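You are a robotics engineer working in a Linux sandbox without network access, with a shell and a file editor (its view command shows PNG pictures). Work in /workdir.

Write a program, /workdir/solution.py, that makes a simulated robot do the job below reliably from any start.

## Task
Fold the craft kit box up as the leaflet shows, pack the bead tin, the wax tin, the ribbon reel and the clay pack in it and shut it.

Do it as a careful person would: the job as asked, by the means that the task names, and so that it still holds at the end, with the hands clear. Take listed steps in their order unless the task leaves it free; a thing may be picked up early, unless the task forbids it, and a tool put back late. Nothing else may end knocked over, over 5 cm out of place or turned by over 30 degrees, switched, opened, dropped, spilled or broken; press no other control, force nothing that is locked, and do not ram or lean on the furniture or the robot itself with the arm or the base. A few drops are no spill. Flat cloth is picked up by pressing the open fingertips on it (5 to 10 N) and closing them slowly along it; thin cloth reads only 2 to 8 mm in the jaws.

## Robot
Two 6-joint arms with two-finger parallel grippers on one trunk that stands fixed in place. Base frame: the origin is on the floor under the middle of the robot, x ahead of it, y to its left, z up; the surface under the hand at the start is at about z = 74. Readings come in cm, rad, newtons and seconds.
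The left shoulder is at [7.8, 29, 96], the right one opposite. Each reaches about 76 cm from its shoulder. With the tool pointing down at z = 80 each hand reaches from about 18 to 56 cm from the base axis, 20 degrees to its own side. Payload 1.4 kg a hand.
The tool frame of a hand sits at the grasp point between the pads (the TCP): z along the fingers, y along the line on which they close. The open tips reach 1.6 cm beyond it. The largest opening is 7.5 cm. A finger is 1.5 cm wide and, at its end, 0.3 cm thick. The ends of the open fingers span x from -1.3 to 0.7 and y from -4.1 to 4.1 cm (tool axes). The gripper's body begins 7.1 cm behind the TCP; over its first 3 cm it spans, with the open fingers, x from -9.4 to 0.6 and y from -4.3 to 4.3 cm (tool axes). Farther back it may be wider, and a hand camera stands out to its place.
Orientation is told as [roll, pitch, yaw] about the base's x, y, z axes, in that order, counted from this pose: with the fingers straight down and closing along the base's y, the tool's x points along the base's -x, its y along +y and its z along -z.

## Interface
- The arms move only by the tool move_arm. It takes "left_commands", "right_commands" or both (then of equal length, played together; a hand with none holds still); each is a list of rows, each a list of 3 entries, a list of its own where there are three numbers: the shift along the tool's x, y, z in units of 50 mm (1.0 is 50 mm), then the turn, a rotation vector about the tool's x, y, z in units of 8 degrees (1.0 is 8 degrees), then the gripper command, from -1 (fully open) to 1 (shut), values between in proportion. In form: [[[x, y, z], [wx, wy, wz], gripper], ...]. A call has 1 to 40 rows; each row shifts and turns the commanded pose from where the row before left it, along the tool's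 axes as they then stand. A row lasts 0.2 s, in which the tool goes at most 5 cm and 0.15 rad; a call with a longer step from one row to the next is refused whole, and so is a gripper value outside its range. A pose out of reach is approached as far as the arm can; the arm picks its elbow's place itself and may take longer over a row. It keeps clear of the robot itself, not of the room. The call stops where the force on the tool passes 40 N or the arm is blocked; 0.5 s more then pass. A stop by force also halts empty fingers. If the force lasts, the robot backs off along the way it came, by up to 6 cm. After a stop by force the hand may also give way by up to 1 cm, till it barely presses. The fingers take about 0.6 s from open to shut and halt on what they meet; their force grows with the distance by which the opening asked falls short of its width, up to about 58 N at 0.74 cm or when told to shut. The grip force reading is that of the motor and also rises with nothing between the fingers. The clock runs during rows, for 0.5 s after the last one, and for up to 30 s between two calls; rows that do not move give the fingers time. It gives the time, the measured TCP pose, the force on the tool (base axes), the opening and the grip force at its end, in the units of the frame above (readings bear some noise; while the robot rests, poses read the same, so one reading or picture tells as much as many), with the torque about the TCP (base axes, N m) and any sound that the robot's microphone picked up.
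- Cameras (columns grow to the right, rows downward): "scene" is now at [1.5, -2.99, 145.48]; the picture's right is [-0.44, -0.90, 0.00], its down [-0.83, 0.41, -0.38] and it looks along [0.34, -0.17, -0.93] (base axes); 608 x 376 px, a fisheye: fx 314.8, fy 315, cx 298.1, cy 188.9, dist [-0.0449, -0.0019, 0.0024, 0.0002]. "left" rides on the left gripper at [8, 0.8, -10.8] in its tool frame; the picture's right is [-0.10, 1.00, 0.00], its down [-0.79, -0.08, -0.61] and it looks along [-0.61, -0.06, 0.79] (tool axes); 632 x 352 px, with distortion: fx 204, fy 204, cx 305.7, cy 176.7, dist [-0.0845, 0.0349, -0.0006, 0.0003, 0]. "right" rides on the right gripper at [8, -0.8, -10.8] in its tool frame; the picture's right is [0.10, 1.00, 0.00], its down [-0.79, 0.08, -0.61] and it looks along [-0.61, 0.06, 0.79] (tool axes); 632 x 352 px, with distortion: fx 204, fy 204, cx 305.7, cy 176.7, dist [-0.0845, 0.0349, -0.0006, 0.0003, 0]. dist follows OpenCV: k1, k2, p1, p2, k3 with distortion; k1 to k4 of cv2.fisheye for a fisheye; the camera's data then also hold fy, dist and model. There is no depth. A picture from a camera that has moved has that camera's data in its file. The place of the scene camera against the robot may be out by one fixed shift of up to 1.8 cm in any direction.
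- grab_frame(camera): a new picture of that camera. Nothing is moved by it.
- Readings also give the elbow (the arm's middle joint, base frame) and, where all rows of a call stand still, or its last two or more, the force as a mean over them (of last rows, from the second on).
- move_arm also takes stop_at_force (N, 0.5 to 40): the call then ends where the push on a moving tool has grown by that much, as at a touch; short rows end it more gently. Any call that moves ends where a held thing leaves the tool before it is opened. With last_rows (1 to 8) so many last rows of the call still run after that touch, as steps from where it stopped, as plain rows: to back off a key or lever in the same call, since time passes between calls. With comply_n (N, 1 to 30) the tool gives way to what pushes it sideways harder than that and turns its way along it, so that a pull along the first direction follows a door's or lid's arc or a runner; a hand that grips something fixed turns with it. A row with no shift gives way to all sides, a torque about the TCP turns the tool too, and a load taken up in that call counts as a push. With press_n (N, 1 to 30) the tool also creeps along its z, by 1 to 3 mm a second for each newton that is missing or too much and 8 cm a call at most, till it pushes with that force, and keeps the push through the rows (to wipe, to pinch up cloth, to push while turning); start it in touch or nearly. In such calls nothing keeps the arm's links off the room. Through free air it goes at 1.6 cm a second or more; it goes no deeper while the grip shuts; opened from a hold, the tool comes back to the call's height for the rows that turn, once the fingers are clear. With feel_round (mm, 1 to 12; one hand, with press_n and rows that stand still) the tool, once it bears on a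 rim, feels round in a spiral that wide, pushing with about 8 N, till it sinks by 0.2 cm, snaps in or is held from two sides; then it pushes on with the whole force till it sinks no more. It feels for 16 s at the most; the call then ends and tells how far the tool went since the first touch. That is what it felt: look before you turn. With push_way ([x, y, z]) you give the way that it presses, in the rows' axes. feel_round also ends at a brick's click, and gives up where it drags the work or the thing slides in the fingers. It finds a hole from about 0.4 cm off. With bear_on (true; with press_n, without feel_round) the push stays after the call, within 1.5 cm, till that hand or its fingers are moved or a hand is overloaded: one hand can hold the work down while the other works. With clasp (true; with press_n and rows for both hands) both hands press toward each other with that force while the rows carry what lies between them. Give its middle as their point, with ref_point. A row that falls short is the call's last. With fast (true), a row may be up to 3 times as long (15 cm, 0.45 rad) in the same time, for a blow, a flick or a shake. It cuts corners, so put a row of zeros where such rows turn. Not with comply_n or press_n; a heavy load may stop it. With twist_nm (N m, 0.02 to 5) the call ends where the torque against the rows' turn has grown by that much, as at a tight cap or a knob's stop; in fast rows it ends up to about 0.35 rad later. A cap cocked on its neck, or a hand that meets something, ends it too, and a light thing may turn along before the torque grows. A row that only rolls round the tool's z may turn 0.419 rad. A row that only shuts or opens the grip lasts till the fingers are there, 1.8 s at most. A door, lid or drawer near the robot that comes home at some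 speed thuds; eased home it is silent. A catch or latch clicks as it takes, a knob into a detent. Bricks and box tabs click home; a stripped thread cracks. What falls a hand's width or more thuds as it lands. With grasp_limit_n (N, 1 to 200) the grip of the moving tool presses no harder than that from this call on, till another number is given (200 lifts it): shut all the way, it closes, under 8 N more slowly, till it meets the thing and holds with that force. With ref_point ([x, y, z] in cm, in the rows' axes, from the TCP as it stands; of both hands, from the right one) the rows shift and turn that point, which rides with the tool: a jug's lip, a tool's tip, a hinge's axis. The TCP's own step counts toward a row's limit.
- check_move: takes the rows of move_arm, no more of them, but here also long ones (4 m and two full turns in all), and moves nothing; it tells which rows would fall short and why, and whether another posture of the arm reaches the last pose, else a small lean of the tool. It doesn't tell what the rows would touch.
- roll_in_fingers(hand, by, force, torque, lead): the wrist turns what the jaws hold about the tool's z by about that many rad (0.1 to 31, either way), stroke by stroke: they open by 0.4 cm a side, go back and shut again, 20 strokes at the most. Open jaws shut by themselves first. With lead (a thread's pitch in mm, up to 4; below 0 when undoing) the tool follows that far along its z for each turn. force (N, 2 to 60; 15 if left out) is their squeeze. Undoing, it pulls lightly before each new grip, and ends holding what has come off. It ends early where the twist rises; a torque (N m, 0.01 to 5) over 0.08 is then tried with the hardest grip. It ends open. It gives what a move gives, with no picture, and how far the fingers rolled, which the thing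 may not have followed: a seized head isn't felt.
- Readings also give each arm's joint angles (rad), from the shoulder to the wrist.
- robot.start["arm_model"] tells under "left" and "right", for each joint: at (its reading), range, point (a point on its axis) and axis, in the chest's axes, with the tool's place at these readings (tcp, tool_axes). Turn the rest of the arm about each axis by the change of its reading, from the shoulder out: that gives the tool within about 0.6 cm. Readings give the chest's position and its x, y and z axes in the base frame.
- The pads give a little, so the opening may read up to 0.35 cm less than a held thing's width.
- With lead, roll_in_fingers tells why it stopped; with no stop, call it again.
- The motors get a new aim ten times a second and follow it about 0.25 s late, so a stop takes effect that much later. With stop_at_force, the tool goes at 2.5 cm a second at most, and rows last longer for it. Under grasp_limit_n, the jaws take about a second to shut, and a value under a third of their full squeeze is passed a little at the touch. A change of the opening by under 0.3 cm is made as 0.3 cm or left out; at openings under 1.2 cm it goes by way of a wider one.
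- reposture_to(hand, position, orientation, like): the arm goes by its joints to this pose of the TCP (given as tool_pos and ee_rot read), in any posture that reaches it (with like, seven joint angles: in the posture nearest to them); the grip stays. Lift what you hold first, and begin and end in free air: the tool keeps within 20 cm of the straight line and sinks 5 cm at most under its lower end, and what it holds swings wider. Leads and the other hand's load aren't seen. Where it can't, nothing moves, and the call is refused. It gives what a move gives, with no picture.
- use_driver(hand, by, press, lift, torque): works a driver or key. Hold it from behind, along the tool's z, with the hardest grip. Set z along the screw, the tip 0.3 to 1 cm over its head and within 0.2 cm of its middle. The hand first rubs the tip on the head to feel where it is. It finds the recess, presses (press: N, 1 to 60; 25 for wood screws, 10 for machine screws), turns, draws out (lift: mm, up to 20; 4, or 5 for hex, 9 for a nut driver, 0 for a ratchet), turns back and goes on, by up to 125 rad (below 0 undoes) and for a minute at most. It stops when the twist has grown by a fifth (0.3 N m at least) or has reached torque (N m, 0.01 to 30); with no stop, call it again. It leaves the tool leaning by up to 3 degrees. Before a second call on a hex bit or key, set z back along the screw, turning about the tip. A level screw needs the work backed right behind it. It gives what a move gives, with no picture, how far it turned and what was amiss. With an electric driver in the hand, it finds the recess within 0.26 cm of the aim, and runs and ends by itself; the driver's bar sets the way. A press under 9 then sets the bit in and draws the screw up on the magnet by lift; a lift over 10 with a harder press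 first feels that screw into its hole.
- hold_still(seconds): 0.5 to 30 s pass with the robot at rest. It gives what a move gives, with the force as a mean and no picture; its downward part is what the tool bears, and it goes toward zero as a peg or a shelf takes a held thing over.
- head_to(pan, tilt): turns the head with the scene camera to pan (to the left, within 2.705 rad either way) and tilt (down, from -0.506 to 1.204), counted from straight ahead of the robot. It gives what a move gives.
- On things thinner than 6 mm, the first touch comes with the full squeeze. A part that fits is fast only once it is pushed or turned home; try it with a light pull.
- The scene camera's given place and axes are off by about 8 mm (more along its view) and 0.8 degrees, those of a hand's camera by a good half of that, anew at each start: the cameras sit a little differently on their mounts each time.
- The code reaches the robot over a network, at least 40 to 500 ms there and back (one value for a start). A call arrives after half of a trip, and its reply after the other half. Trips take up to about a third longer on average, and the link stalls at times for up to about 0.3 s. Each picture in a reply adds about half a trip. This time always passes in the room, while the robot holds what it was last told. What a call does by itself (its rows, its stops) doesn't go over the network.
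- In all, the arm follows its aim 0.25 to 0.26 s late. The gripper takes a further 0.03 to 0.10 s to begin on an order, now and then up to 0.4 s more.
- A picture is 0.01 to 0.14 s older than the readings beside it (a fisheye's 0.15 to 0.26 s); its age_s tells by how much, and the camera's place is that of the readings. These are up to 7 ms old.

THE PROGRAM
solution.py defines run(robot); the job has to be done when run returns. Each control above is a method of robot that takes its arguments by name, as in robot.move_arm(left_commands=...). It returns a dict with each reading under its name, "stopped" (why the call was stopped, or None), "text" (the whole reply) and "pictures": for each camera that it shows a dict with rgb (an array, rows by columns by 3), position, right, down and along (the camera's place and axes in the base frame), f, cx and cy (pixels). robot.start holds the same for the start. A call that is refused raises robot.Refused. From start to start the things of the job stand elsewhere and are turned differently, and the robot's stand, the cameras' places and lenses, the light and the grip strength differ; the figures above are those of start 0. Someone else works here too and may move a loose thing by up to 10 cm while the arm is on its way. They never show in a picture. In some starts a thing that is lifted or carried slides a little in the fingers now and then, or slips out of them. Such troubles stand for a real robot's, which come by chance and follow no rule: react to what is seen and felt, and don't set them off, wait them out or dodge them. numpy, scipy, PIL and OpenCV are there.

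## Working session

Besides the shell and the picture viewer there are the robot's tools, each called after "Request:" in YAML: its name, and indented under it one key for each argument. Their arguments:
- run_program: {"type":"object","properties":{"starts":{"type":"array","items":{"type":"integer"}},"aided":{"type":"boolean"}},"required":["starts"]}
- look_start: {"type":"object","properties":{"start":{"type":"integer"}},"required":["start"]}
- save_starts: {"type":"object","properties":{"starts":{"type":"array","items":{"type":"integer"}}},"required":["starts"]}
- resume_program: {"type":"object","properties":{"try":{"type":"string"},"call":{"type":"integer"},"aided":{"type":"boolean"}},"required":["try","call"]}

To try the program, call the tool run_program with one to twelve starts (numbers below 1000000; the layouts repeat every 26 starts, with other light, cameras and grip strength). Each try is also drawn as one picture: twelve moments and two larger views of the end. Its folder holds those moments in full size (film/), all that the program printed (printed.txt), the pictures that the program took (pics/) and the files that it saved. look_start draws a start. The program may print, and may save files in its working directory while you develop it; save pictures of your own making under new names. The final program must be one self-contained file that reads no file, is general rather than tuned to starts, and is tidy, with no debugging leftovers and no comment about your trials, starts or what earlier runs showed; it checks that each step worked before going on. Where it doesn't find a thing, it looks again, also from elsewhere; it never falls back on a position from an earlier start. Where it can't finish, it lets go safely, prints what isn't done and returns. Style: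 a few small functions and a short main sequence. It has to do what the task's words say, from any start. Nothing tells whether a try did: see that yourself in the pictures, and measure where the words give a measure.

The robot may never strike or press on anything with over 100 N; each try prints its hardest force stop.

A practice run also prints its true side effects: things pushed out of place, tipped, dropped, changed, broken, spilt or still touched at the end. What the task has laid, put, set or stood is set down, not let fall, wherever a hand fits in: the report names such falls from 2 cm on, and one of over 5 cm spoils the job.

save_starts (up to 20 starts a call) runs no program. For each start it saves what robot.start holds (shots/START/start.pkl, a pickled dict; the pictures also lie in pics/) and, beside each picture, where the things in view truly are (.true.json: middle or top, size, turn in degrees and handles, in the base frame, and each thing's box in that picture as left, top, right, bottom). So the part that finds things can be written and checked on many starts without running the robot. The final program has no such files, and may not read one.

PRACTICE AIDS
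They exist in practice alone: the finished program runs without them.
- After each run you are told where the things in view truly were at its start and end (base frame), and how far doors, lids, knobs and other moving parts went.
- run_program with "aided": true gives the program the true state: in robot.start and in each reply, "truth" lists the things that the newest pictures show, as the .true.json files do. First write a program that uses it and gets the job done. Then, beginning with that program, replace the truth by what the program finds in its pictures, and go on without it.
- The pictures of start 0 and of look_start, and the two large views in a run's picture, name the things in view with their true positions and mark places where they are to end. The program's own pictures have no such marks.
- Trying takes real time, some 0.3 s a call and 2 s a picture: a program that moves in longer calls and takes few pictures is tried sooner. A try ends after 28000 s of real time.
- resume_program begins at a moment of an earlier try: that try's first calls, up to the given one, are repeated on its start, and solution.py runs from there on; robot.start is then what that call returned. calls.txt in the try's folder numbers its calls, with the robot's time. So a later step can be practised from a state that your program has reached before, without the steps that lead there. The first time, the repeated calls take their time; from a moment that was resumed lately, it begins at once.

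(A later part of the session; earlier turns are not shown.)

```bash
cd /workdir; ls; ls dev; wc -l dev/p*.py; cat dev/p1_motion.py
```

```text
__pycache__
dev
pics
runs
shots
solution.py
start0
tmp
devlib.py
last.sh
logs.sh
mall.sh
mk.sh
mock.py
mont.py
old
p1_motion.py
p2_model.py
p3_vision.py
p4_planning.py
p5_1flaps.py
p5_2ears.py
p5_3front.py
reg.py
sub.py
truth.py
vt.py
x1.py
x2.py
x3.py
x4.py
x5.py
  246 dev/p1_motion.py
  150 dev/p2_model.py
  265 dev/p3_vision.py
  369 dev/p4_planning.py
   94 dev/p5_1flaps.py
   82 dev/p5_2ears.py
   94 dev/p5_3front.py
 1300 total
"""Folds the craft kit box as its leaflet shows, packs the four supplies in it and shuts it."""
from collections import Counter, namedtuple
from contextlib import suppress
from functools import lru_cache
from itertools import product

import cv2
import numpy as np
from scipy.optimize import least_squares
from scipy.spatial import ConvexHull
from scipy.spatial.transform import Rotation

TABLE = 74.0
DOWN = np.diag([-1.0, 1.0, -1.0])
TIP = np.array([-0.3, 0.0, 1.6])
WRIST = np.array([-4.4, 0.0, -16.63])
UPPER, FORE, LINK, BEND = 26.4, 25.225, 7.4, 0.2402
LOW = np.array([-2.5, -1.5, 0.45, -1.53, 0.05, -2.05])
HIGH = np.array([2.5, 2.03, 3.0, 1.53, 3.09, 2.05])
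STIFFNESS = np.array([80.0, 80, 80, 10, 10, 10])
PLAY = np.radians([0.25, 1.15, 0.95, 0.9, 0.6, 0.9])
LEAD = 11.5
MOUNT = 17.5, 88.0
OPEN = 7.5
Z = np.array([0.0, 0.0, 1.0])

# A point of the tool (off) is to be at a place (at), turned as R, with this opening, pushing with this force.
Way = namedtuple('Way', 'at R off width force')


class Failed(Exception):
    """A step could not be done."""


class Halted(Exception):
    """A move was stopped, or a hand did not get to where it should."""


# ---------------------------------------------------------------- the arms

def vec(*a):
    return np.array(a, float)


def unit(v):
    return v / (np.linalg.norm(v, axis=-1, keepdims=True) + 1e-9)


def turn(axis, degrees):
    """Rotation matrices about x (0), y (1) or z (2)."""
    a = np.radians(degrees)
    i, j = (axis + 1) % 3, (axis + 2) % 3
    R = np.zeros(np.shape(a) + (3, 3))
    R[..., axis, axis] = 1
    R[..., i, i] = R[..., j, j] = np.cos(a)
    R[..., j, i], R[..., i, j] = np.sin(a), -np.sin(a)
    return R


def apply(R, v):
    return np.einsum('...ij,...j->...i', R, v)


def inverse(side, p, R):
    """Joint angles for TCP poses; side is 1 for the left arm and -1 for the right one."""
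    w = p + apply(R, WRIST) - vec(6, 30 * side, 96)
    heading = np.arctan2(w[..., 1], w[..., 0])
    M = turn(2, -np.degrees(heading)) @ R @ DOWN
    pitch = np.arctan2(M[..., 0, 2], M[..., 2, 2])
    r = np.hypot(w[..., 0], w[..., 1]) - 2 + LINK * np.sin(pitch)
    z = w[..., 2] + LINK * np.cos(pitch)
    c = (r * r + z * z - UPPER ** 2 - FORE ** 2) / (2 * UPPER * FORE)
    elbow = np.arccos(np.clip(c, -1, 1))
    q2 = np.arctan2(r, z) - np.arctan2(FORE * np.sin(elbow), UPPER + FORE * np.cos(elbow))
    q3 = elbow + BEND - np.maximum(c - 1, 0)
    return np.stack([-side * heading, q2, q3, np.pi + pitch - q2 - q3,
                     np.pi / 2 - side * np.arcsin(np.clip(M[..., 1, 2], -1, 1)),
                     side * np.arctan2(M[..., 1, 0], M[..., 1, 1])], -1)


def forward(side, q):
    """TCP place and axes, and a point and the axis of each joint."""
    d = np.degrees(q)
    H = turn(2, -side * d[..., 0])
    A = H @ turn(1, d[..., 1])
    B = A @ turn(1, d[..., 2] - np.degrees(BEND))
    C = H @ turn(1, d[..., 1:4].sum(-1) - 180)
    R = C @ turn(0, side * (d[..., 4] - 90)) @ turn(2, side * d[..., 5]) @ DOWN
    shoulder = vec(6, 30 * side, 96) + 2 * H[..., 0]
    elbow = shoulder + UPPER * A[..., 2]
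    knuckle = elbow + FORE * B[..., 2]
    wrist = knuckle - LINK * C[..., 2]
    points = np.stack([shoulder - 2 * H[..., 0], shoulder, elbow, knuckle, wrist, wrist], -2)
    axes = np.stack([-side * H[..., 2], H[..., 1], H[..., 1], H[..., 1], side * C[..., 0], -side * R[..., 2]], -2)
    return wrist - apply(R, WRIST), R, points, axes


def loaded(side, at, R, off, force):
    """Joint angles of a pose, and the angles to aim at so that the soft arm pushes with a force there."""
    q = inverse(side, at - apply(R, off), R)
    _, _, points, axes = forward(side, q)
    torque = np.einsum('...ij,...j->...i', np.cross(axes, (at[..., None, :] - points) / 100), force)
    return q, q + torque / STIFFNESS


def slack(q):
    """How far the joints are from their ends, in rad."""
    return np.minimum(q - LOW, HIGH - q).min(-1)


def between(a, b, step, n=1):
    """Ways from a to b, a row apart."""
    spin = Rotation.from_matrix(a.R.T @ b.R).as_rotvec()
    span = max(np.linalg.norm(b.at - a.at), np.linalg.norm(spin) * 14, np.linalg.norm(b.force - a.force) / 4)
    n = max(n, int(np.ceil(span / step)))
    mix = lambda x, y, t: x + (y - x) * t
    return [Way(mix(a.at, b.at, t), a.R @ Rotation.from_rotvec(spin * t).as_matrix(), mix(a.off, b.off, t),
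                a.width if b.width is None else mix(a.width, b.width, t), mix(a.force, b.force, t)) for t in np.arange(1, n + 1) / n]


class Arm:
    """Turns wanted poses into rows, making up for the softness, the friction and the errors of the joints."""

    def __init__(self, rig, name):
        self.rig, self.name, self.side = rig, name, 1 if name == 'left' else -1
        self.offsets, self.shift = np.zeros(6), np.zeros(3)
        self.home = Way(vec(29, 28 * self.side, TABLE + 24), DOWN, TIP, OPEN, np.zeros(3))
        self.adopt(self.width())

    def read(self, what):
        return np.array(self.rig.reply[f'{self.name}_{what}'], float)

    def width(self):
        return float(self.read('gripper_width'))

    def reading(self):
        return self.read('tool_pos'), Rotation.from_euler('xyz', self.read('ee_rot')).as_matrix() @ DOWN

    def joints(self):
        return inverse(self.side, *self.reading()) + self.offsets

    def pose(self):
        p, R = forward(self.side, self.joints())[:2]
        return p + self.shift, R

    def point(self, off=TIP):
        p, R = self.pose()
        return p + R @ off

    def miss(self):
        return self.way.at - self.point(self.way.off)

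    def balls(self):
        """The arm's balls where it is and where it is aimed."""
        return arm_balls(self.side, np.array([self.joints(), inverse(self.side, *self.aim) + self.offsets]), self.width()) + self.shift

    def solve(self, way):
        return inverse(self.side, way.at - self.shift - way.R @ way.off, way.R)

    def adopt(self, width):
        """Takes the pose that the arm has for the one that is wanted."""
        self.aim, self.q, self.play = self.reading(), self.joints(), np.zeros(6)
        self.way = Way(self.point(), self.pose()[1], TIP, width, np.zeros(3))

    def anchor(self):
        """Makes the commanded pose a known one again."""
        before = self.aim, self.q, self.play, self.way
        self.adopt(self.way.width)
        try:
            self.rig.call('reposture_to', hand=self.name, position=self.read('tool_pos').tolist(), orientation=self.read('ee_rot').tolist())
        except self.rig.robot.Refused:
            self.aim, self.q, self.play, self.way = before

    def here(self, goal):
        """The present way, told for the same point of the tool as the goal."""
        return self.way._replace(at=self.way.at + self.way.R @ (goal.off - self.way.off), off=goal.off)

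    def rows(self, goal, step, n=1):
        rows = []
        for way in between(self.here(goal), goal, step, n):
            q, aim = loaded(self.side, way.at - self.shift, way.R, way.off, way.force)
            aim = q + (aim - q) * LEAD / max(LEAD, np.linalg.norm(np.diff(forward(self.side, np.array([q, aim]))[0], axis=0)))
            self.play = np.clip(self.play + (q - self.q) / 0.008, -1, 1)
            self.q, self.way = q, way
            rows += self.reach(*forward(self.side, np.clip(aim + PLAY * self.play - self.offsets, LOW, HIGH))[:2], way.width)
        return rows

    def reach(self, p, R, width):
        p0, R0 = self.aim
        spin = Rotation.from_matrix(R0.T @ R).as_rotvec()
        n = int(max(np.linalg.norm(p - p0) / 4.9, np.linalg.norm(spin) / 0.147)) + 1
        self.aim = p, R
        return [[((R0 @ Rotation.from_rotvec(spin * i / n).as_matrix()).T @ (p - p0) / n / 5).tolist(),
                 (spin / n / np.radians(8)).tolist(), float(np.clip(1 - 2 * width / OPEN, -1, 1))] for i in range(n)]

    def go(self, *ways, **options):
        self.rig.play({self: ways}, **options)

    def insist(self, most=12):
        """Pushes harder till the tool is at its place."""
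        _, _, points, axes = forward(self.side, self.q)
        J = np.cross(axes, (self.way.at - points) / 100)
        for _ in range(3):
            if np.linalg.norm(self.miss()) > 0.5:
                force = self.way.force + np.linalg.solve(100 * J.T @ (J / STIFFNESS[:, None]) + 0.1 * np.eye(3), self.miss())
                self.go(self.way._replace(force=force * min(1, most / np.linalg.norm(force))))

    def grip(self, width, limit=200, still=1):
        self.go(self.way._replace(width=width), step=9, still=still, grasp_limit_n=limit)


class Rig:
    def __init__(self, robot):
        self.robot, self.reply = robot, robot.start
        self.arms = self.left, self.right = Arm(self, 'left'), Arm(self, 'right')

    def call(self, control, **arguments):
        self.reply = getattr(self.robot, control)(**arguments)
        return self.reply

    def other(self, arm):
        return self.right if arm is self.left else self.left

    def play(self, moves, step=1.0, still=0, **options):
        """Plays the arms' lists of ways side by side, way for way."""
        rows = {arm: [] for arm in moves}
        rest = lambda part, n: [[[0, 0, 0], [0, 0, 0], part[-1][2]]] * n
        for ways in zip(*moves.values()):
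            n = max(len(between(arm.here(way), way, step)) for arm, way in zip(moves, ways))
            for arm, way in zip(moves, ways):
                rows[arm] += arm.rows(way, step, n)
            length = max(map(len, rows.values()))
            for part in rows.values():
                part += rest(part, length - len(part))
        for i in range(0, length + still, 40):
            commands = {arm.name + '_commands': (part + rest(part, still))[i:i + 40] for arm, part in rows.items()}
            reply = self.call('move_arm', **commands, **options)
            if reply['stopped'] or 'out of reach' in reply['text']:
                for arm in moves:
                    arm.adopt(arm.way.width)
                raise Halted(reply['stopped'] or 'a pose is out of reach')
        if any(np.linalg.norm(arm.miss()) > 3.5 for arm in moves):
            raise Halted('a hand has strayed')

    def picture(self, camera):
        return self.robot.grab_frame(camera=camera)['pictures'][camera]
```

```bash
cd /workdir; cat dev/p2_model.py dev/p3_vision.py
```

```text
# ---------------------------------------------------------------- the box

CARD = 0.3


def across(points):
    """A panel that is the same on both sides of the blank's middle line."""
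    return points + [(u, -v) for u, v in reversed(points)]


# The flat blank: u runs from the front to the lid, v to the left. Each panel: parent, point and axis of its crease, outline.
PANELS = {
    'base': (None, None, None, across([(-7.65, 8.65), (7.65, 8.65)])),
    'front': ('base', (-7.65, 0), (0, 1), across([(-12.45, 8.75), (-7.65, 8.75)])),
    'top': ('front', (-12.45, 0), (0, 1), across([(-13.14, 8.4), (-12.45, 8.4)])),
    'inner': ('top', (-13.14, 0), (0, 1), across([(-17.7, 8.35), (-13.14, 8.35)])),
    'back': ('base', (7.65, 0), (0, -1), across([(7.65, 8.6), (12.45, 8.6)])),
    'lid': ('back', (12.45, 0), (0, -1), across([(12.45, 8.2), (26.75, 8.2)])),
    'tuck': ('lid', (26.75, 0), (0, -1), across([(26.75, 7.5), (30.8, 6.5)])),
}
for s, name in ((1, 'left'), (-1, 'right')):
    for part, parent, point, axis, outline in (
            ('side', 'base', (0, 8.65), (s, 0), [(-7.32, 8.65), (7.32, 8.65), (7.32, 13.45), (-7.32, 13.45)]),
            ('front ear', name + ' side', (-7.32, 0), (0, 1), [(-7.32, 8.9), (-7.32, 13.35), (-12.2, 13.35), (-13.15, 12.4), (-13.15, 8.9)]),
            ('back ear', name + ' side', (7.32, 0), (0, -1), [(7.32, 8.9), (7.32, 13.35), (11.8, 13.35), (12.7, 12.4), (12.7, 8.9)]),
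            ('wing', 'lid', (0, 8.2), (s, 0), [(12.8, 8.2), (14.5, 10.3), (16, 11.5), (17.8, 12.1), (25.1, 12.1), (26.2, 8.2)])):
        PANELS[f'{name} {part}'] = (parent, (point[0], s * point[1]), axis, [(u, s * v) for u, v in outline])


def edge_points():
    """Points along the edges of the flat panels, with the edge's direction and the panel's number."""
    rows = []
    for n, (_, _, _, outline) in enumerate(PANELS.values()):
        corners = np.pad(outline, ((0, 0), (0, 1)))
        for a, b in zip(corners, np.roll(corners, -1, 0)):
            count = max(int(np.linalg.norm(b - a) / 0.55), 1)
            rows += [(*(a + (b - a) * (i + 0.5) / count), *unit(b - a), n) for i in range(count)]
    rows = np.array(rows)
    return rows[:, :3], rows[:, 3:6], rows[:, 6].astype(int)


def lineage(panel):
    return [panel] + lineage(PANELS[panel][0]) if panel else []


SIDES = {1: 'left side', -1: 'right side'}
WALLS = [panel for panel in PANELS if panel != 'base']
EDGES, SPARSE = edge_points(), 7
MIDDLES = np.array([[*np.mean(outline, 0), 0] for _, _, _, outline in PANELS.values()])
HINGES = np.array([[(*(point or (0, 0)), 0), (*(axis or (0, 0)), 0)] for _, point, axis, _ in PANELS.values()])
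MOVED_BY = np.array([[hinge in lineage(panel) for hinge in PANELS] for panel in PANELS])


class Box:
    """Where the box is, how far each crease is folded, and how far its front is tipped up while the lid stays put; in degrees."""

    def __init__(self, x, y, yaw, angles=(), tilt=0.0):
        self.x, self.y, self.yaw, self.tilt = x, y, yaw, tilt
        self.R = turn(2, yaw) @ turn(1, tilt)
        self.origin = vec(x, y, TABLE) + (turn(2, yaw) - self.R) @ vec(7.65, 0, 0)
        self.angles = {**dict.fromkeys(PANELS, 0.0), **dict(angles)}

    def folded(self, tilt=None, **angles):
        return Box(self.x, self.y, self.yaw, {**self.angles, **angles}, self.tilt if tilt is None else tilt)

    def moved(self, x=0.0, y=0.0, yaw=0.0):
        return Box(x, y, yaw, self.angles, self.tilt)

    def changed(self, by):
        return Box(*(getattr(self, k) + by.get(k, 0) for k in ('x', 'y', 'yaw')),
                   {k: a + by.get(k, 0) for k, a in self.angles.items()}, self.tilt + by.get('tilt', 0))

    def frame(self, panel):
        """Turn and shift that take a panel from the flat blank to its place, in the box's axes."""
        parent, point, axis, _ = PANELS[panel]
        if parent is None:
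            return np.eye(3), vec(0, 0, CARD / 2)
        R, t = self.frame(parent)
        fold, point = turn(int(axis[0] == 0), sum(axis) * (self.angles[panel] + self.tilt * (panel == 'back'))), vec(*point, 0)
        return R @ fold, t + R @ (point - fold @ point)

    def on(self, panel, u, v, w=0.0):
        R, t = self.frame(panel)
        return R @ vec(u, v, w) + t

    def world(self, p):
        return self.origin + np.asarray(p) @ self.R.T

    def local(self, p):
        return (p - self.origin) @ self.R

    def frames(self):
        """The turns and shifts of all panels in the base frame."""
        R, t = zip(*map(self.frame, PANELS))
        return self.R @ np.array(R), self.world(t)

    def rim(self):
        """Points along the edges of all panels, in the base frame."""
        R, t = self.frames()
        points, _, panel = (part[::SPARSE] for part in EDGES)
        return apply(R[panel], points) + t[panel]

    def distance(self, points, panels=PANELS):
        """How far points are from the nearest of these panels."""
        points, least = self.local(points), np.inf
        for panel in panels:
            R, t = self.frame(panel)
            outline = np.pad(PANELS[panel][3], ((0, 0), (0, 1)))
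            p = (points - t) @ R
            least = np.minimum(least, np.linalg.norm(p - np.clip(p, outline.min(0), outline.max(0)), axis=-1))
        return least - CARD / 2

    def way(self, at, R, width=None, force=(0, 0, 0), off=TIP):
        """A way given in the box's axes."""
        return Way(self.world(at), self.R @ R @ DOWN, off, width, self.R @ vec(*force))


def finger(width, side):
    """The end of one finger in the tool's frame."""
    return TIP + vec(0, side * width / 2, 0)


# Balls that fill the hand, in the tool's frame: x, y, z, radius, and the way that the ball goes as the jaws open.
HAND = np.array([(x, y, -7, 1.9, 0) for x in (-7.5, -4.4, -1.3) for y in (-2.5, 0, 2.5)]
                + [(-4.4, 0, z, 3.2, 0) for z in (-11, -14, -17)] + [(x, 0, -12, r, 0) for x, r in ((1, 1.6), (4, 1.8), (8.7, 2.9))]
                + [(x, s * r, z, r, s) for s in (-1, 1) for x, z, r in (
                    (-0.2, 0.9, 0.4), (-0.2, -1, 0.55), (-1.9, -1, 0.55), (-0.5, -3.3, 1), (-3.4, -3.3, 1), (-1, -5, 1.4), (-5.5, -5, 1.4))])
FINGER_BALL = 15
RADII = np.concatenate([HAND[:, 3], (3.7, 4.5, 4.7, 3.7, 3.5, 3.3, 5, 6.3, 5.8, 4.5)])


def hand_balls(p, R, width):
    local = HAND[:, :3] + np.multiply.outer(width, HAND[:, 4:] * (0, 0.5, 0))
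    return p[..., None, :] + local @ np.swapaxes(R, -1, -2)


def arm_balls(side, q, width):
    """The middles of the balls that fill the hand and the arm at these joint angles."""
    p, R, joints, axes = forward(side, q)
    shoulder, elbow, knuckle, wrist = (joints[..., i:i + 1, :] for i in (1, 2, 3, 4))
    return np.concatenate([hand_balls(p, R, width), wrist + 6.6 * side * axes[..., 4:5, :], (wrist + knuckle) / 2]
                          + [knuckle + (elbow - knuckle) * t for t in (0, 0.2, 0.4, 0.6, 0.8, 1)]
                          + [elbow + (shoulder - elbow) * t for t in (0.25, 0.5)], -2)


def apart(a, b):
    """The least distance between the balls of two arms."""
    return (np.linalg.norm(a[..., :, None, :] - b[..., None, :, :], axis=-1) - RADII[:, None] - RADII).min()


# ---------------------------------------------------------------- seeing

FINGER_ENDS = np.array([[0.68, -3.93, 1.6], [0.68, 3.93, 1.6]])
UNKNOWNS = ['x', 'y', 'yaw', 'tilt', *PANELS]
CAMERAS = {name: slice(len(UNKNOWNS) + 9 * i, len(UNKNOWNS) + 9 * i + 9) for i, name in enumerate(('scene', 'left', 'right'))}


class View:
    """A picture, the axes about which its camera may be turned amiss, and the balls of the arms that hide things in it."""

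    def __init__(self, camera, picture, pivots, axes, balls):
        self.camera, self.picture, self.pivots, self.turns, self.balls = camera, picture, pivots, axes, balls
        self.rgb = picture['rgb'].astype(np.float32)
        logs = np.log(cv2.GaussianBlur(self.rgb, (0, 0), 0.7) + 25)
        pink = logs[..., 0] + logs[..., 2] - 2 * logs[..., 1]
        black, white = (cv2.morphologyEx(mask.astype(np.uint8), cv2.MORPH_OPEN, np.ones((4, 4)))
                        for mask in ((self.rgb.max(-1) < 75) & (pink < 0.15), self.rgb.min(-1) > 243))
        self.maps = np.dstack([np.clip(pink, -0.2, 0.4), logs.mean(-1), 1 - cv2.dilate(black, np.ones((5, 5))), 1 - white]).astype(np.float32)
        self.correct(np.zeros(9))

    def correct(self, error):
        """Sets the camera's pose from its errors: six turns in degrees and a shift."""
        self.eye, self.axes = self.picture['position'], np.array([self.picture[k] for k in ('right', 'down', 'along')]).T
        for pivot, R in zip(self.pivots[::-1], Rotation.from_rotvec(self.turns * np.radians(error[:6, None])).as_matrix()[::-1]):
            self.eye, self.axes = pivot + R @ (self.eye - pivot), R @ self.axes
        self.eye = self.eye + error[6:]
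        return self

    def pixels(self, points):
        x, y, z = np.moveaxis((points - self.eye) @ self.axes, -1, 0)
        r, k = np.hypot(x, y) + 1e-9, self.picture['dist']
        if self.picture['model'] == 'radial':
            a = np.minimum(r / np.maximum(z, 1e-3), 3)
            bent = a * (1 + a * a * (k[0] + a * a * k[1]))
        else:
            a = np.arctan2(r, z)
            bent = a * np.polyval([*k[::-1], 1], a * a)
        return np.stack([self.picture['f'] * bent * x / r + self.picture['cx'], self.picture['fy'] * bent * y / r + self.picture['cy']], -1)

    def sample(self, points, maps):
        return cv2.remap(maps, self.pixels(points).astype(np.float32), None, cv2.INTER_LINEAR)

    def clear(self, points):
        """Which points neither an arm nor the arms' mount hides."""
        rays, far = unit(points - self.eye), np.linalg.norm(points - self.eye, axis=-1)
        ahead = np.clip(rays @ (self.balls - self.eye).T, 0, far[:, None])
        gaps = np.linalg.norm(self.eye + ahead[..., None] * rays[:, None] - self.balls, axis=-1)
        radii = np.tile(RADII, 2) + 0.4
        behind = self.eye[0] + rays[:, 0] * (MOUNT[1] - self.eye[2]) / np.minimum(rays[:, 2], -1e-3) < MOUNT[0]
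        return (gaps > radii)[:, np.linalg.norm(self.balls - self.eye, axis=-1) > 7.5].all(1) & ~(behind & (self.eye[2] > MOUNT[1]))

    def unhidden(self, *things):
        """1 in the pixels that show neither an arm nor one of these sets of points."""
        mask = np.ones(self.rgb.shape[:2], np.float32)
        sizes = self.picture['f'] * (np.tile(RADII, 2) + 1.2) / np.linalg.norm(self.balls - self.eye, axis=-1)
        for (x, y), size in zip(self.pixels(self.balls).astype(int).tolist(), sizes):
            if size < 65:
                cv2.circle(mask, (x, y), int(size), 0, -1)
        for points in things:
            cv2.fillConvexPoly(mask, cv2.convexHull(self.pixels(points).astype(np.int32)), 0)
        return mask

    def pinkness(self, white=0.0):
        """Above 0 on the card, below 0 on bright things of other colours, 0 where the picture tells nothing."""
        pink, lit, tinted = (self.maps[..., i] for i in (0, 2, 3))
        return np.tanh((pink - float(np.median(pink[lit * tinted > 0])) - 0.1) / 0.1) * lit * tinted + white * (1 - tinted)


def finger_ends(view, p, R):
    """The pixels of the ends of the open fingers, where both stand out against a bright ground."""
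    found = []
    for x, y in np.round(view.pixels(p + FINGER_ENDS @ R.T)).astype(int):
        patch = cv2.resize(view.rgb[y - 22:y + 30, x - 24:x + 24, 0], None, fx=4, fy=4, interpolation=cv2.INTER_CUBIC)
        dark, bright = np.percentile(patch[-30:], 10), np.percentile(patch[:100], 30)
        _, labels, stats, _ = cv2.connectedComponentsWithStats((patch < 0.55 * dark + 0.45 * bright).astype(np.uint8))
        if bright < dark + 40 or len(stats) < 2:
            return None
        rows, columns = np.nonzero(labels == 1 + stats[1:, 4].argmax())
        top = rows < rows.min() + 8
        if rows.min() < 16 or np.ptp(columns[top]) > 32:
            return None
        found.append(vec(x - 24, y - 22) + (vec(columns[top].mean(), rows.min()) - 1.5) / 4)
    return np.array(found)


def locate(layers, inside, outside, ranges, steps, allowed=lambda poses: True):
    """The x, y and yaw within the ranges at which a pattern stands out most, and by how much.

    layers are (view, map) pairs; the maps are to be high at the points inside and low at those outside."""
    points = np.vstack([inside, outside])
    weights = np.concatenate([np.full(len(inside), 1 / len(inside)), np.full(len(outside), -1 / len(outside))])

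    def score(poses):
        placed = points @ turn(2, -poses[:, 2]) + np.pad(poses[:, None, :2], ((0, 0), (0, 0), (0, 1)))
        return sum(view.sample(placed, image) for view, image in layers) @ weights * allowed(poses)

    poses = np.array(list(product(*(np.arange(low, high + 1e-6, step) for (low, high), step in zip(ranges, steps)))))
    around = np.array(list(product((-1, 0, 1), repeat=3))) * np.multiply(steps, np.ptp(ranges, axis=1) > 0)
    for shrink in (2, 4, 8, 16, 32):
        scores = np.concatenate([score(part) for part in np.array_split(poses, len(poses) // 2000 + 1)])
        best = poses[np.argsort(-scores)[:12]]
        poses = np.unique((best[:, None] + around / shrink).reshape(-1, 3), axis=0)
    return best[0], scores.max()


def first_hits(frames, eye, rays):
    """The panel that each ray meets first (or -1), and how far off."""
    depth = np.full((len(PANELS), len(rays)), np.inf)
    for n, (R, t, (_, _, _, outline)) in enumerate(zip(*frames, PANELS.values())):
        start, way = (eye - t) @ R, rays @ R
        far = (np.sign(start[2]) * CARD / 2 - start[2]) / (way[:, 2] + 1e-9)
        corners = np.array(outline)
        edges, to = np.roll(corners, -1, 0) - corners, (start[:2] + far[:, None] * way[:, :2])[:, None] - corners
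        sides = edges[:, 0] * to[..., 1] - edges[:, 1] * to[..., 0]
        depth[n] = np.where(((sides > 0).all(1) | (sides < 0).all(1)) & (far > 0), far, np.inf)
    return np.where(np.isfinite(depth.min(0)), depth.argmin(0), -1), depth.min(0)


def seen_edges(frames, view):
    """The edge points in view: place, a pixel's step out of the panel, panel, and whether the background lies beyond."""
    points, along, panel = EDGES
    R, t = frames[0][panel], frames[1][panel]
    normal = R[..., 2] * np.sign(np.sum((view.eye - t) * R[..., 2], -1))[:, None]
    outward = apply(R, points - MIDDLES[panel])
    points = apply(R, points) + t + normal * CARD / 2
    ray, far = unit(points - view.eye), np.linalg.norm(points - view.eye, axis=-1)
    out = unit(np.cross(ray, apply(R, along)))
    out *= np.sign(np.sum(out * outward, -1))[:, None]
    inner, _ = first_hits(frames, view.eye, unit(points - 0.06 * out - view.eye))
    outer, beyond = first_hits(frames, view.eye, unit(points + 0.45 * out - view.eye))
    flush = (np.abs(np.sum(frames[0][outer][..., 2] * normal, -1)) > 0.93) & (beyond < far + 1.2)
    keep = (inner == panel) & ((outer < 0) | ~flush & (beyond > far - 0.6)) & view.clear(points)
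    return points[keep], out[keep] * far[keep, None] / view.picture['f'], panel[keep], outer[keep] < 0


def edge_offsets(view, points, out, rim, scale):
    """How many pixels farther out the picture shows each edge, how sure and how sharp that is, and whether it can tell."""
    reach = int(2 * scale.max()) + 1
    offsets = np.arange(-reach - 1, reach + 2.0)
    profile = np.moveaxis(view.sample(points[:, None] + out[:, None] * np.arange(-reach - 1, reach + 4.0)[:, None], view.maps), -1, 0)
    (pink, light, lit), tinted = profile[:3, :, :-2], profile[3, :, 4:]
    usual = np.interp(light[:, 1:-1], (5.25, 5.55), (0.2, 0.08))
    fade, shade = np.tanh(np.maximum(pink[:, :-2] - pink[:, 2:], 0) / usual), np.abs(light[:, :-2] - light[:, 2:])
    strength = np.where(rim[:, None], fade, 0.5 * np.tanh(fade + 3 * shade))
    known, offsets = lit[:, :-2] * lit[:, 2:] * tinted, offsets[1:-1]
    weights = strength ** 2 * known * np.exp(-0.5 * (offsets / scale[:, None]) ** 2)
    total = weights.sum(1) + 1e-6
    miss = weights @ offsets / total
    return miss, total / (total + 0.1), np.sum(weights * (offsets - miss[:, None]) ** 2, 1) / total, known[:, reach]


Fit = namedtuple('Fit', 'support share box errors doubt')


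def fit(start, errors, doubt, view):
    """Moves the box, its creases and the camera onto the picture's edges, each as far as the doubt about it allows."""
    box, change, prior, own = start, np.zeros(len(doubt)), np.linalg.inv(doubt), CAMERAS[view.camera]
    least = np.full(len(doubt), -np.inf)
    least[3:len(UNKNOWNS)] = [-(30 if 'ear' in name else 2) - angle for name, angle in {'tilt': start.tilt, **start.angles}.items()]
    for narrowing in (1.6, 1.6, 1.1, 0.8, 0.55, 0.4, 0.28, 0.2, 0.12, 0.06, 0):
        R, t = frames = box.frames()
        points, out, panel, rim = seen_edges(frames, view.correct((errors + change)[own]))
        if len(points) < 10:
            return Fit(0, 0, start, errors, doubt)
        pull = out / np.sum(out ** 2, -1)[:, None]
        spin = lambda axis, about: np.radians(np.sum(np.cross(axis, points[:, None] - about) * pull[:, None], -1))
        J = np.zeros((len(points), len(doubt)))
        J[:, :len(UNKNOWNS)] = np.hstack([pull[:, :2], spin(Z, vec(box.x, box.y, 0)),
                                          spin(box.R[:, 1], box.world(vec(7.65, 0, 0))) * ~MOVED_BY[panel, list(PANELS).index('back'), None],
                                          spin(apply(R, HINGES[:, 1]), apply(R, HINGES[:, 0]) + t) * MOVED_BY[panel]])
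        J[:, own] = -np.hstack([spin(view.turns, view.pivots), pull])
        scale = np.clip(narrowing * np.sqrt(np.sum(J @ doubt * J, 1)), 1.5, 24)
        miss, sure, blur, known = edge_offsets(view, points, out, rim, scale)
        weight = trust = sure * np.where(rim, 1, np.clip((10 - scale) / 6, 0, 1)) / (2 + blur + 0.3 * scale ** 2) / 2
        for _ in range(3):
            H = J.T @ (J * weight[:, None]) + prior
            step = np.linalg.solve(H, J.T @ (weight * miss) - prior @ change)
            weight = trust / (1 + ((miss - J @ step) / (0.5 * scale + 0.5)) ** 2)
        change = np.maximum(change + step, least)
        box = start.changed(dict(zip(UNKNOWNS, change)))
    pixels = view.pixels(points)
    crowd = np.exp(-np.sum((pixels[:, None] - pixels) ** 2, -1) / 18).sum(1)
    support = known / crowd @ (sure - np.where(rim, 0.45, 0.3)) - 0.25 * change @ prior @ change
    return Fit(support, known @ (sure > 0.5) / max(known.sum(), 30), box, errors + change, np.linalg.inv(H))


class Sight:
    """What is believed of the box and of the errors of the arms and the cameras, with the doubt about it all."""

    def __init__(self, rig):
        self.rig, self.box, self.guesses, self.fingers = rig, Box(0, 0, 0), ({},), {'left': [], 'right': []}
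        joints = [0.8, 1.1, 1.1, 1.8, 1.6, 3, 0.3, 0.3, 0.3]
        self.doubt = np.diag(np.square([0.1] * len(UNKNOWNS) + [0.8, 0.8, 0.8, 0.01, 0.01, 0.01, 1, 1, 1] + joints * 2))
        self.errors = np.zeros(len(self.doubt))

    def view(self, camera):
        picture = self.rig.picture(camera)
        balls = np.vstack([arm.balls()[0] for arm in self.rig.arms])
        if camera == 'scene':
            view = View(camera, picture, np.tile(picture['position'], (6, 1)), np.tile(np.eye(3), (2, 1)), balls)
        else:
            arm = getattr(self.rig, camera)
            view = View(camera, picture, *forward(arm.side, inverse(arm.side, *arm.reading()))[2:], balls)
            self.remount(view, arm)
        return view.correct(self.errors[CAMERAS[camera]])

    def remount(self, view, arm):
        """Shifts a hand camera on its mount so that it sees the fingers' ends where they are."""
        (p, R), seen = arm.reading(), self.fingers[arm.name]
        ends = finger_ends(view, p, R) if arm.width() > OPEN - 0.06 else None
        if ends is not None:
            seen.append(ends)
        if seen:
            shift = least_squares(lambda m: (view.pixels(p + (FINGER_ENDS - m) @ R.T) - np.median(seen, 0)).ravel(), np.zeros(3)).x
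            view.picture = {**view.picture, 'position': view.picture['position'] + R @ shift}

    def expect(self, box=None, guesses=({},), place=0.0, **doubts):
        """Sets what the next look starts from: guesses at the angles, and more doubt about the place (cm) and the named angles."""
        doubts = {'x': place, 'y': place, 'yaw': 4 * place, **doubts}
        self.box, self.guesses = box or self.box, guesses
        self.doubt = self.doubt + np.diag(np.square([doubts.get(name, 0) for name in UNKNOWNS] + [0] * 27))

    def follow(self, box, views):
        """Fits a guess to one view after the other: the support for it, the views that agree, and the belief that results."""
        support, seen, errors, doubt = 0, 0, self.errors, self.doubt
        for view in views:
            drift = np.zeros(len(doubt))
            drift[CAMERAS[view.camera]] = (view.camera != 'scene') * vec(0.03, 0.03, 0.03, 0.2, 0.2, 0.2, 0.12, 0.12, 0.12)
            found = fit(box, errors, doubt + np.diag(drift ** 2), view)
            support += found.support
            if found.share > 0.55:
                seen, (box, errors, doubt) = seen + 1, found[2:]
        return support, seen, (box, errors, doubt)

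    def update(self, views):
        """Takes the guess that the views support most, the whole scene first if the place is in doubt; tells whether the box was seen."""
        views = sorted(views, key=lambda view: (view.camera == 'scene') != (self.doubt[0, 0] > 1))
        _, seen, belief = max((self.follow(self.box.folded(**guess), views) for guess in self.guesses), key=lambda option: option[0])
        if seen:
            (self.box, self.errors, self.doubt), self.guesses = belief, ({},)
        for arm in self.rig.arms:
            error = self.errors[CAMERAS[arm.name]]
            arm.offsets, arm.shift = np.radians(error[:6]), error[6:]
        for view in views:
            view.correct(self.errors[CAMERAS[view.camera]])
        return seen > 0

    def search(self, scene, *views):
        """Looks for the box, folded as it is believed to be, all over the table."""
        shape = self.box.moved()
        points, out, _, rim = seen_edges(shape.frames(), Overhead(scene.picture))
        points, out = points[rim][::4], unit(out[rim][::4])
        (x, y, yaw), _ = locate([(scene, scene.pinkness())], np.vstack([points - 1.2 * out, points - 3.5 * out]), points + 1.5 * out,
                                [(18, 62), (-10, 38), (-120, 130)], (2, 2, 10))
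        self.expect(shape.moved(x, y, yaw), self.guesses, place=1)
        return self.update([scene, *views])


class Overhead:
    """A view from far above."""

    def __init__(self, picture):
        self.eye, self.picture, self.clear = vec(0, 0, 900), picture, lambda points: True
```

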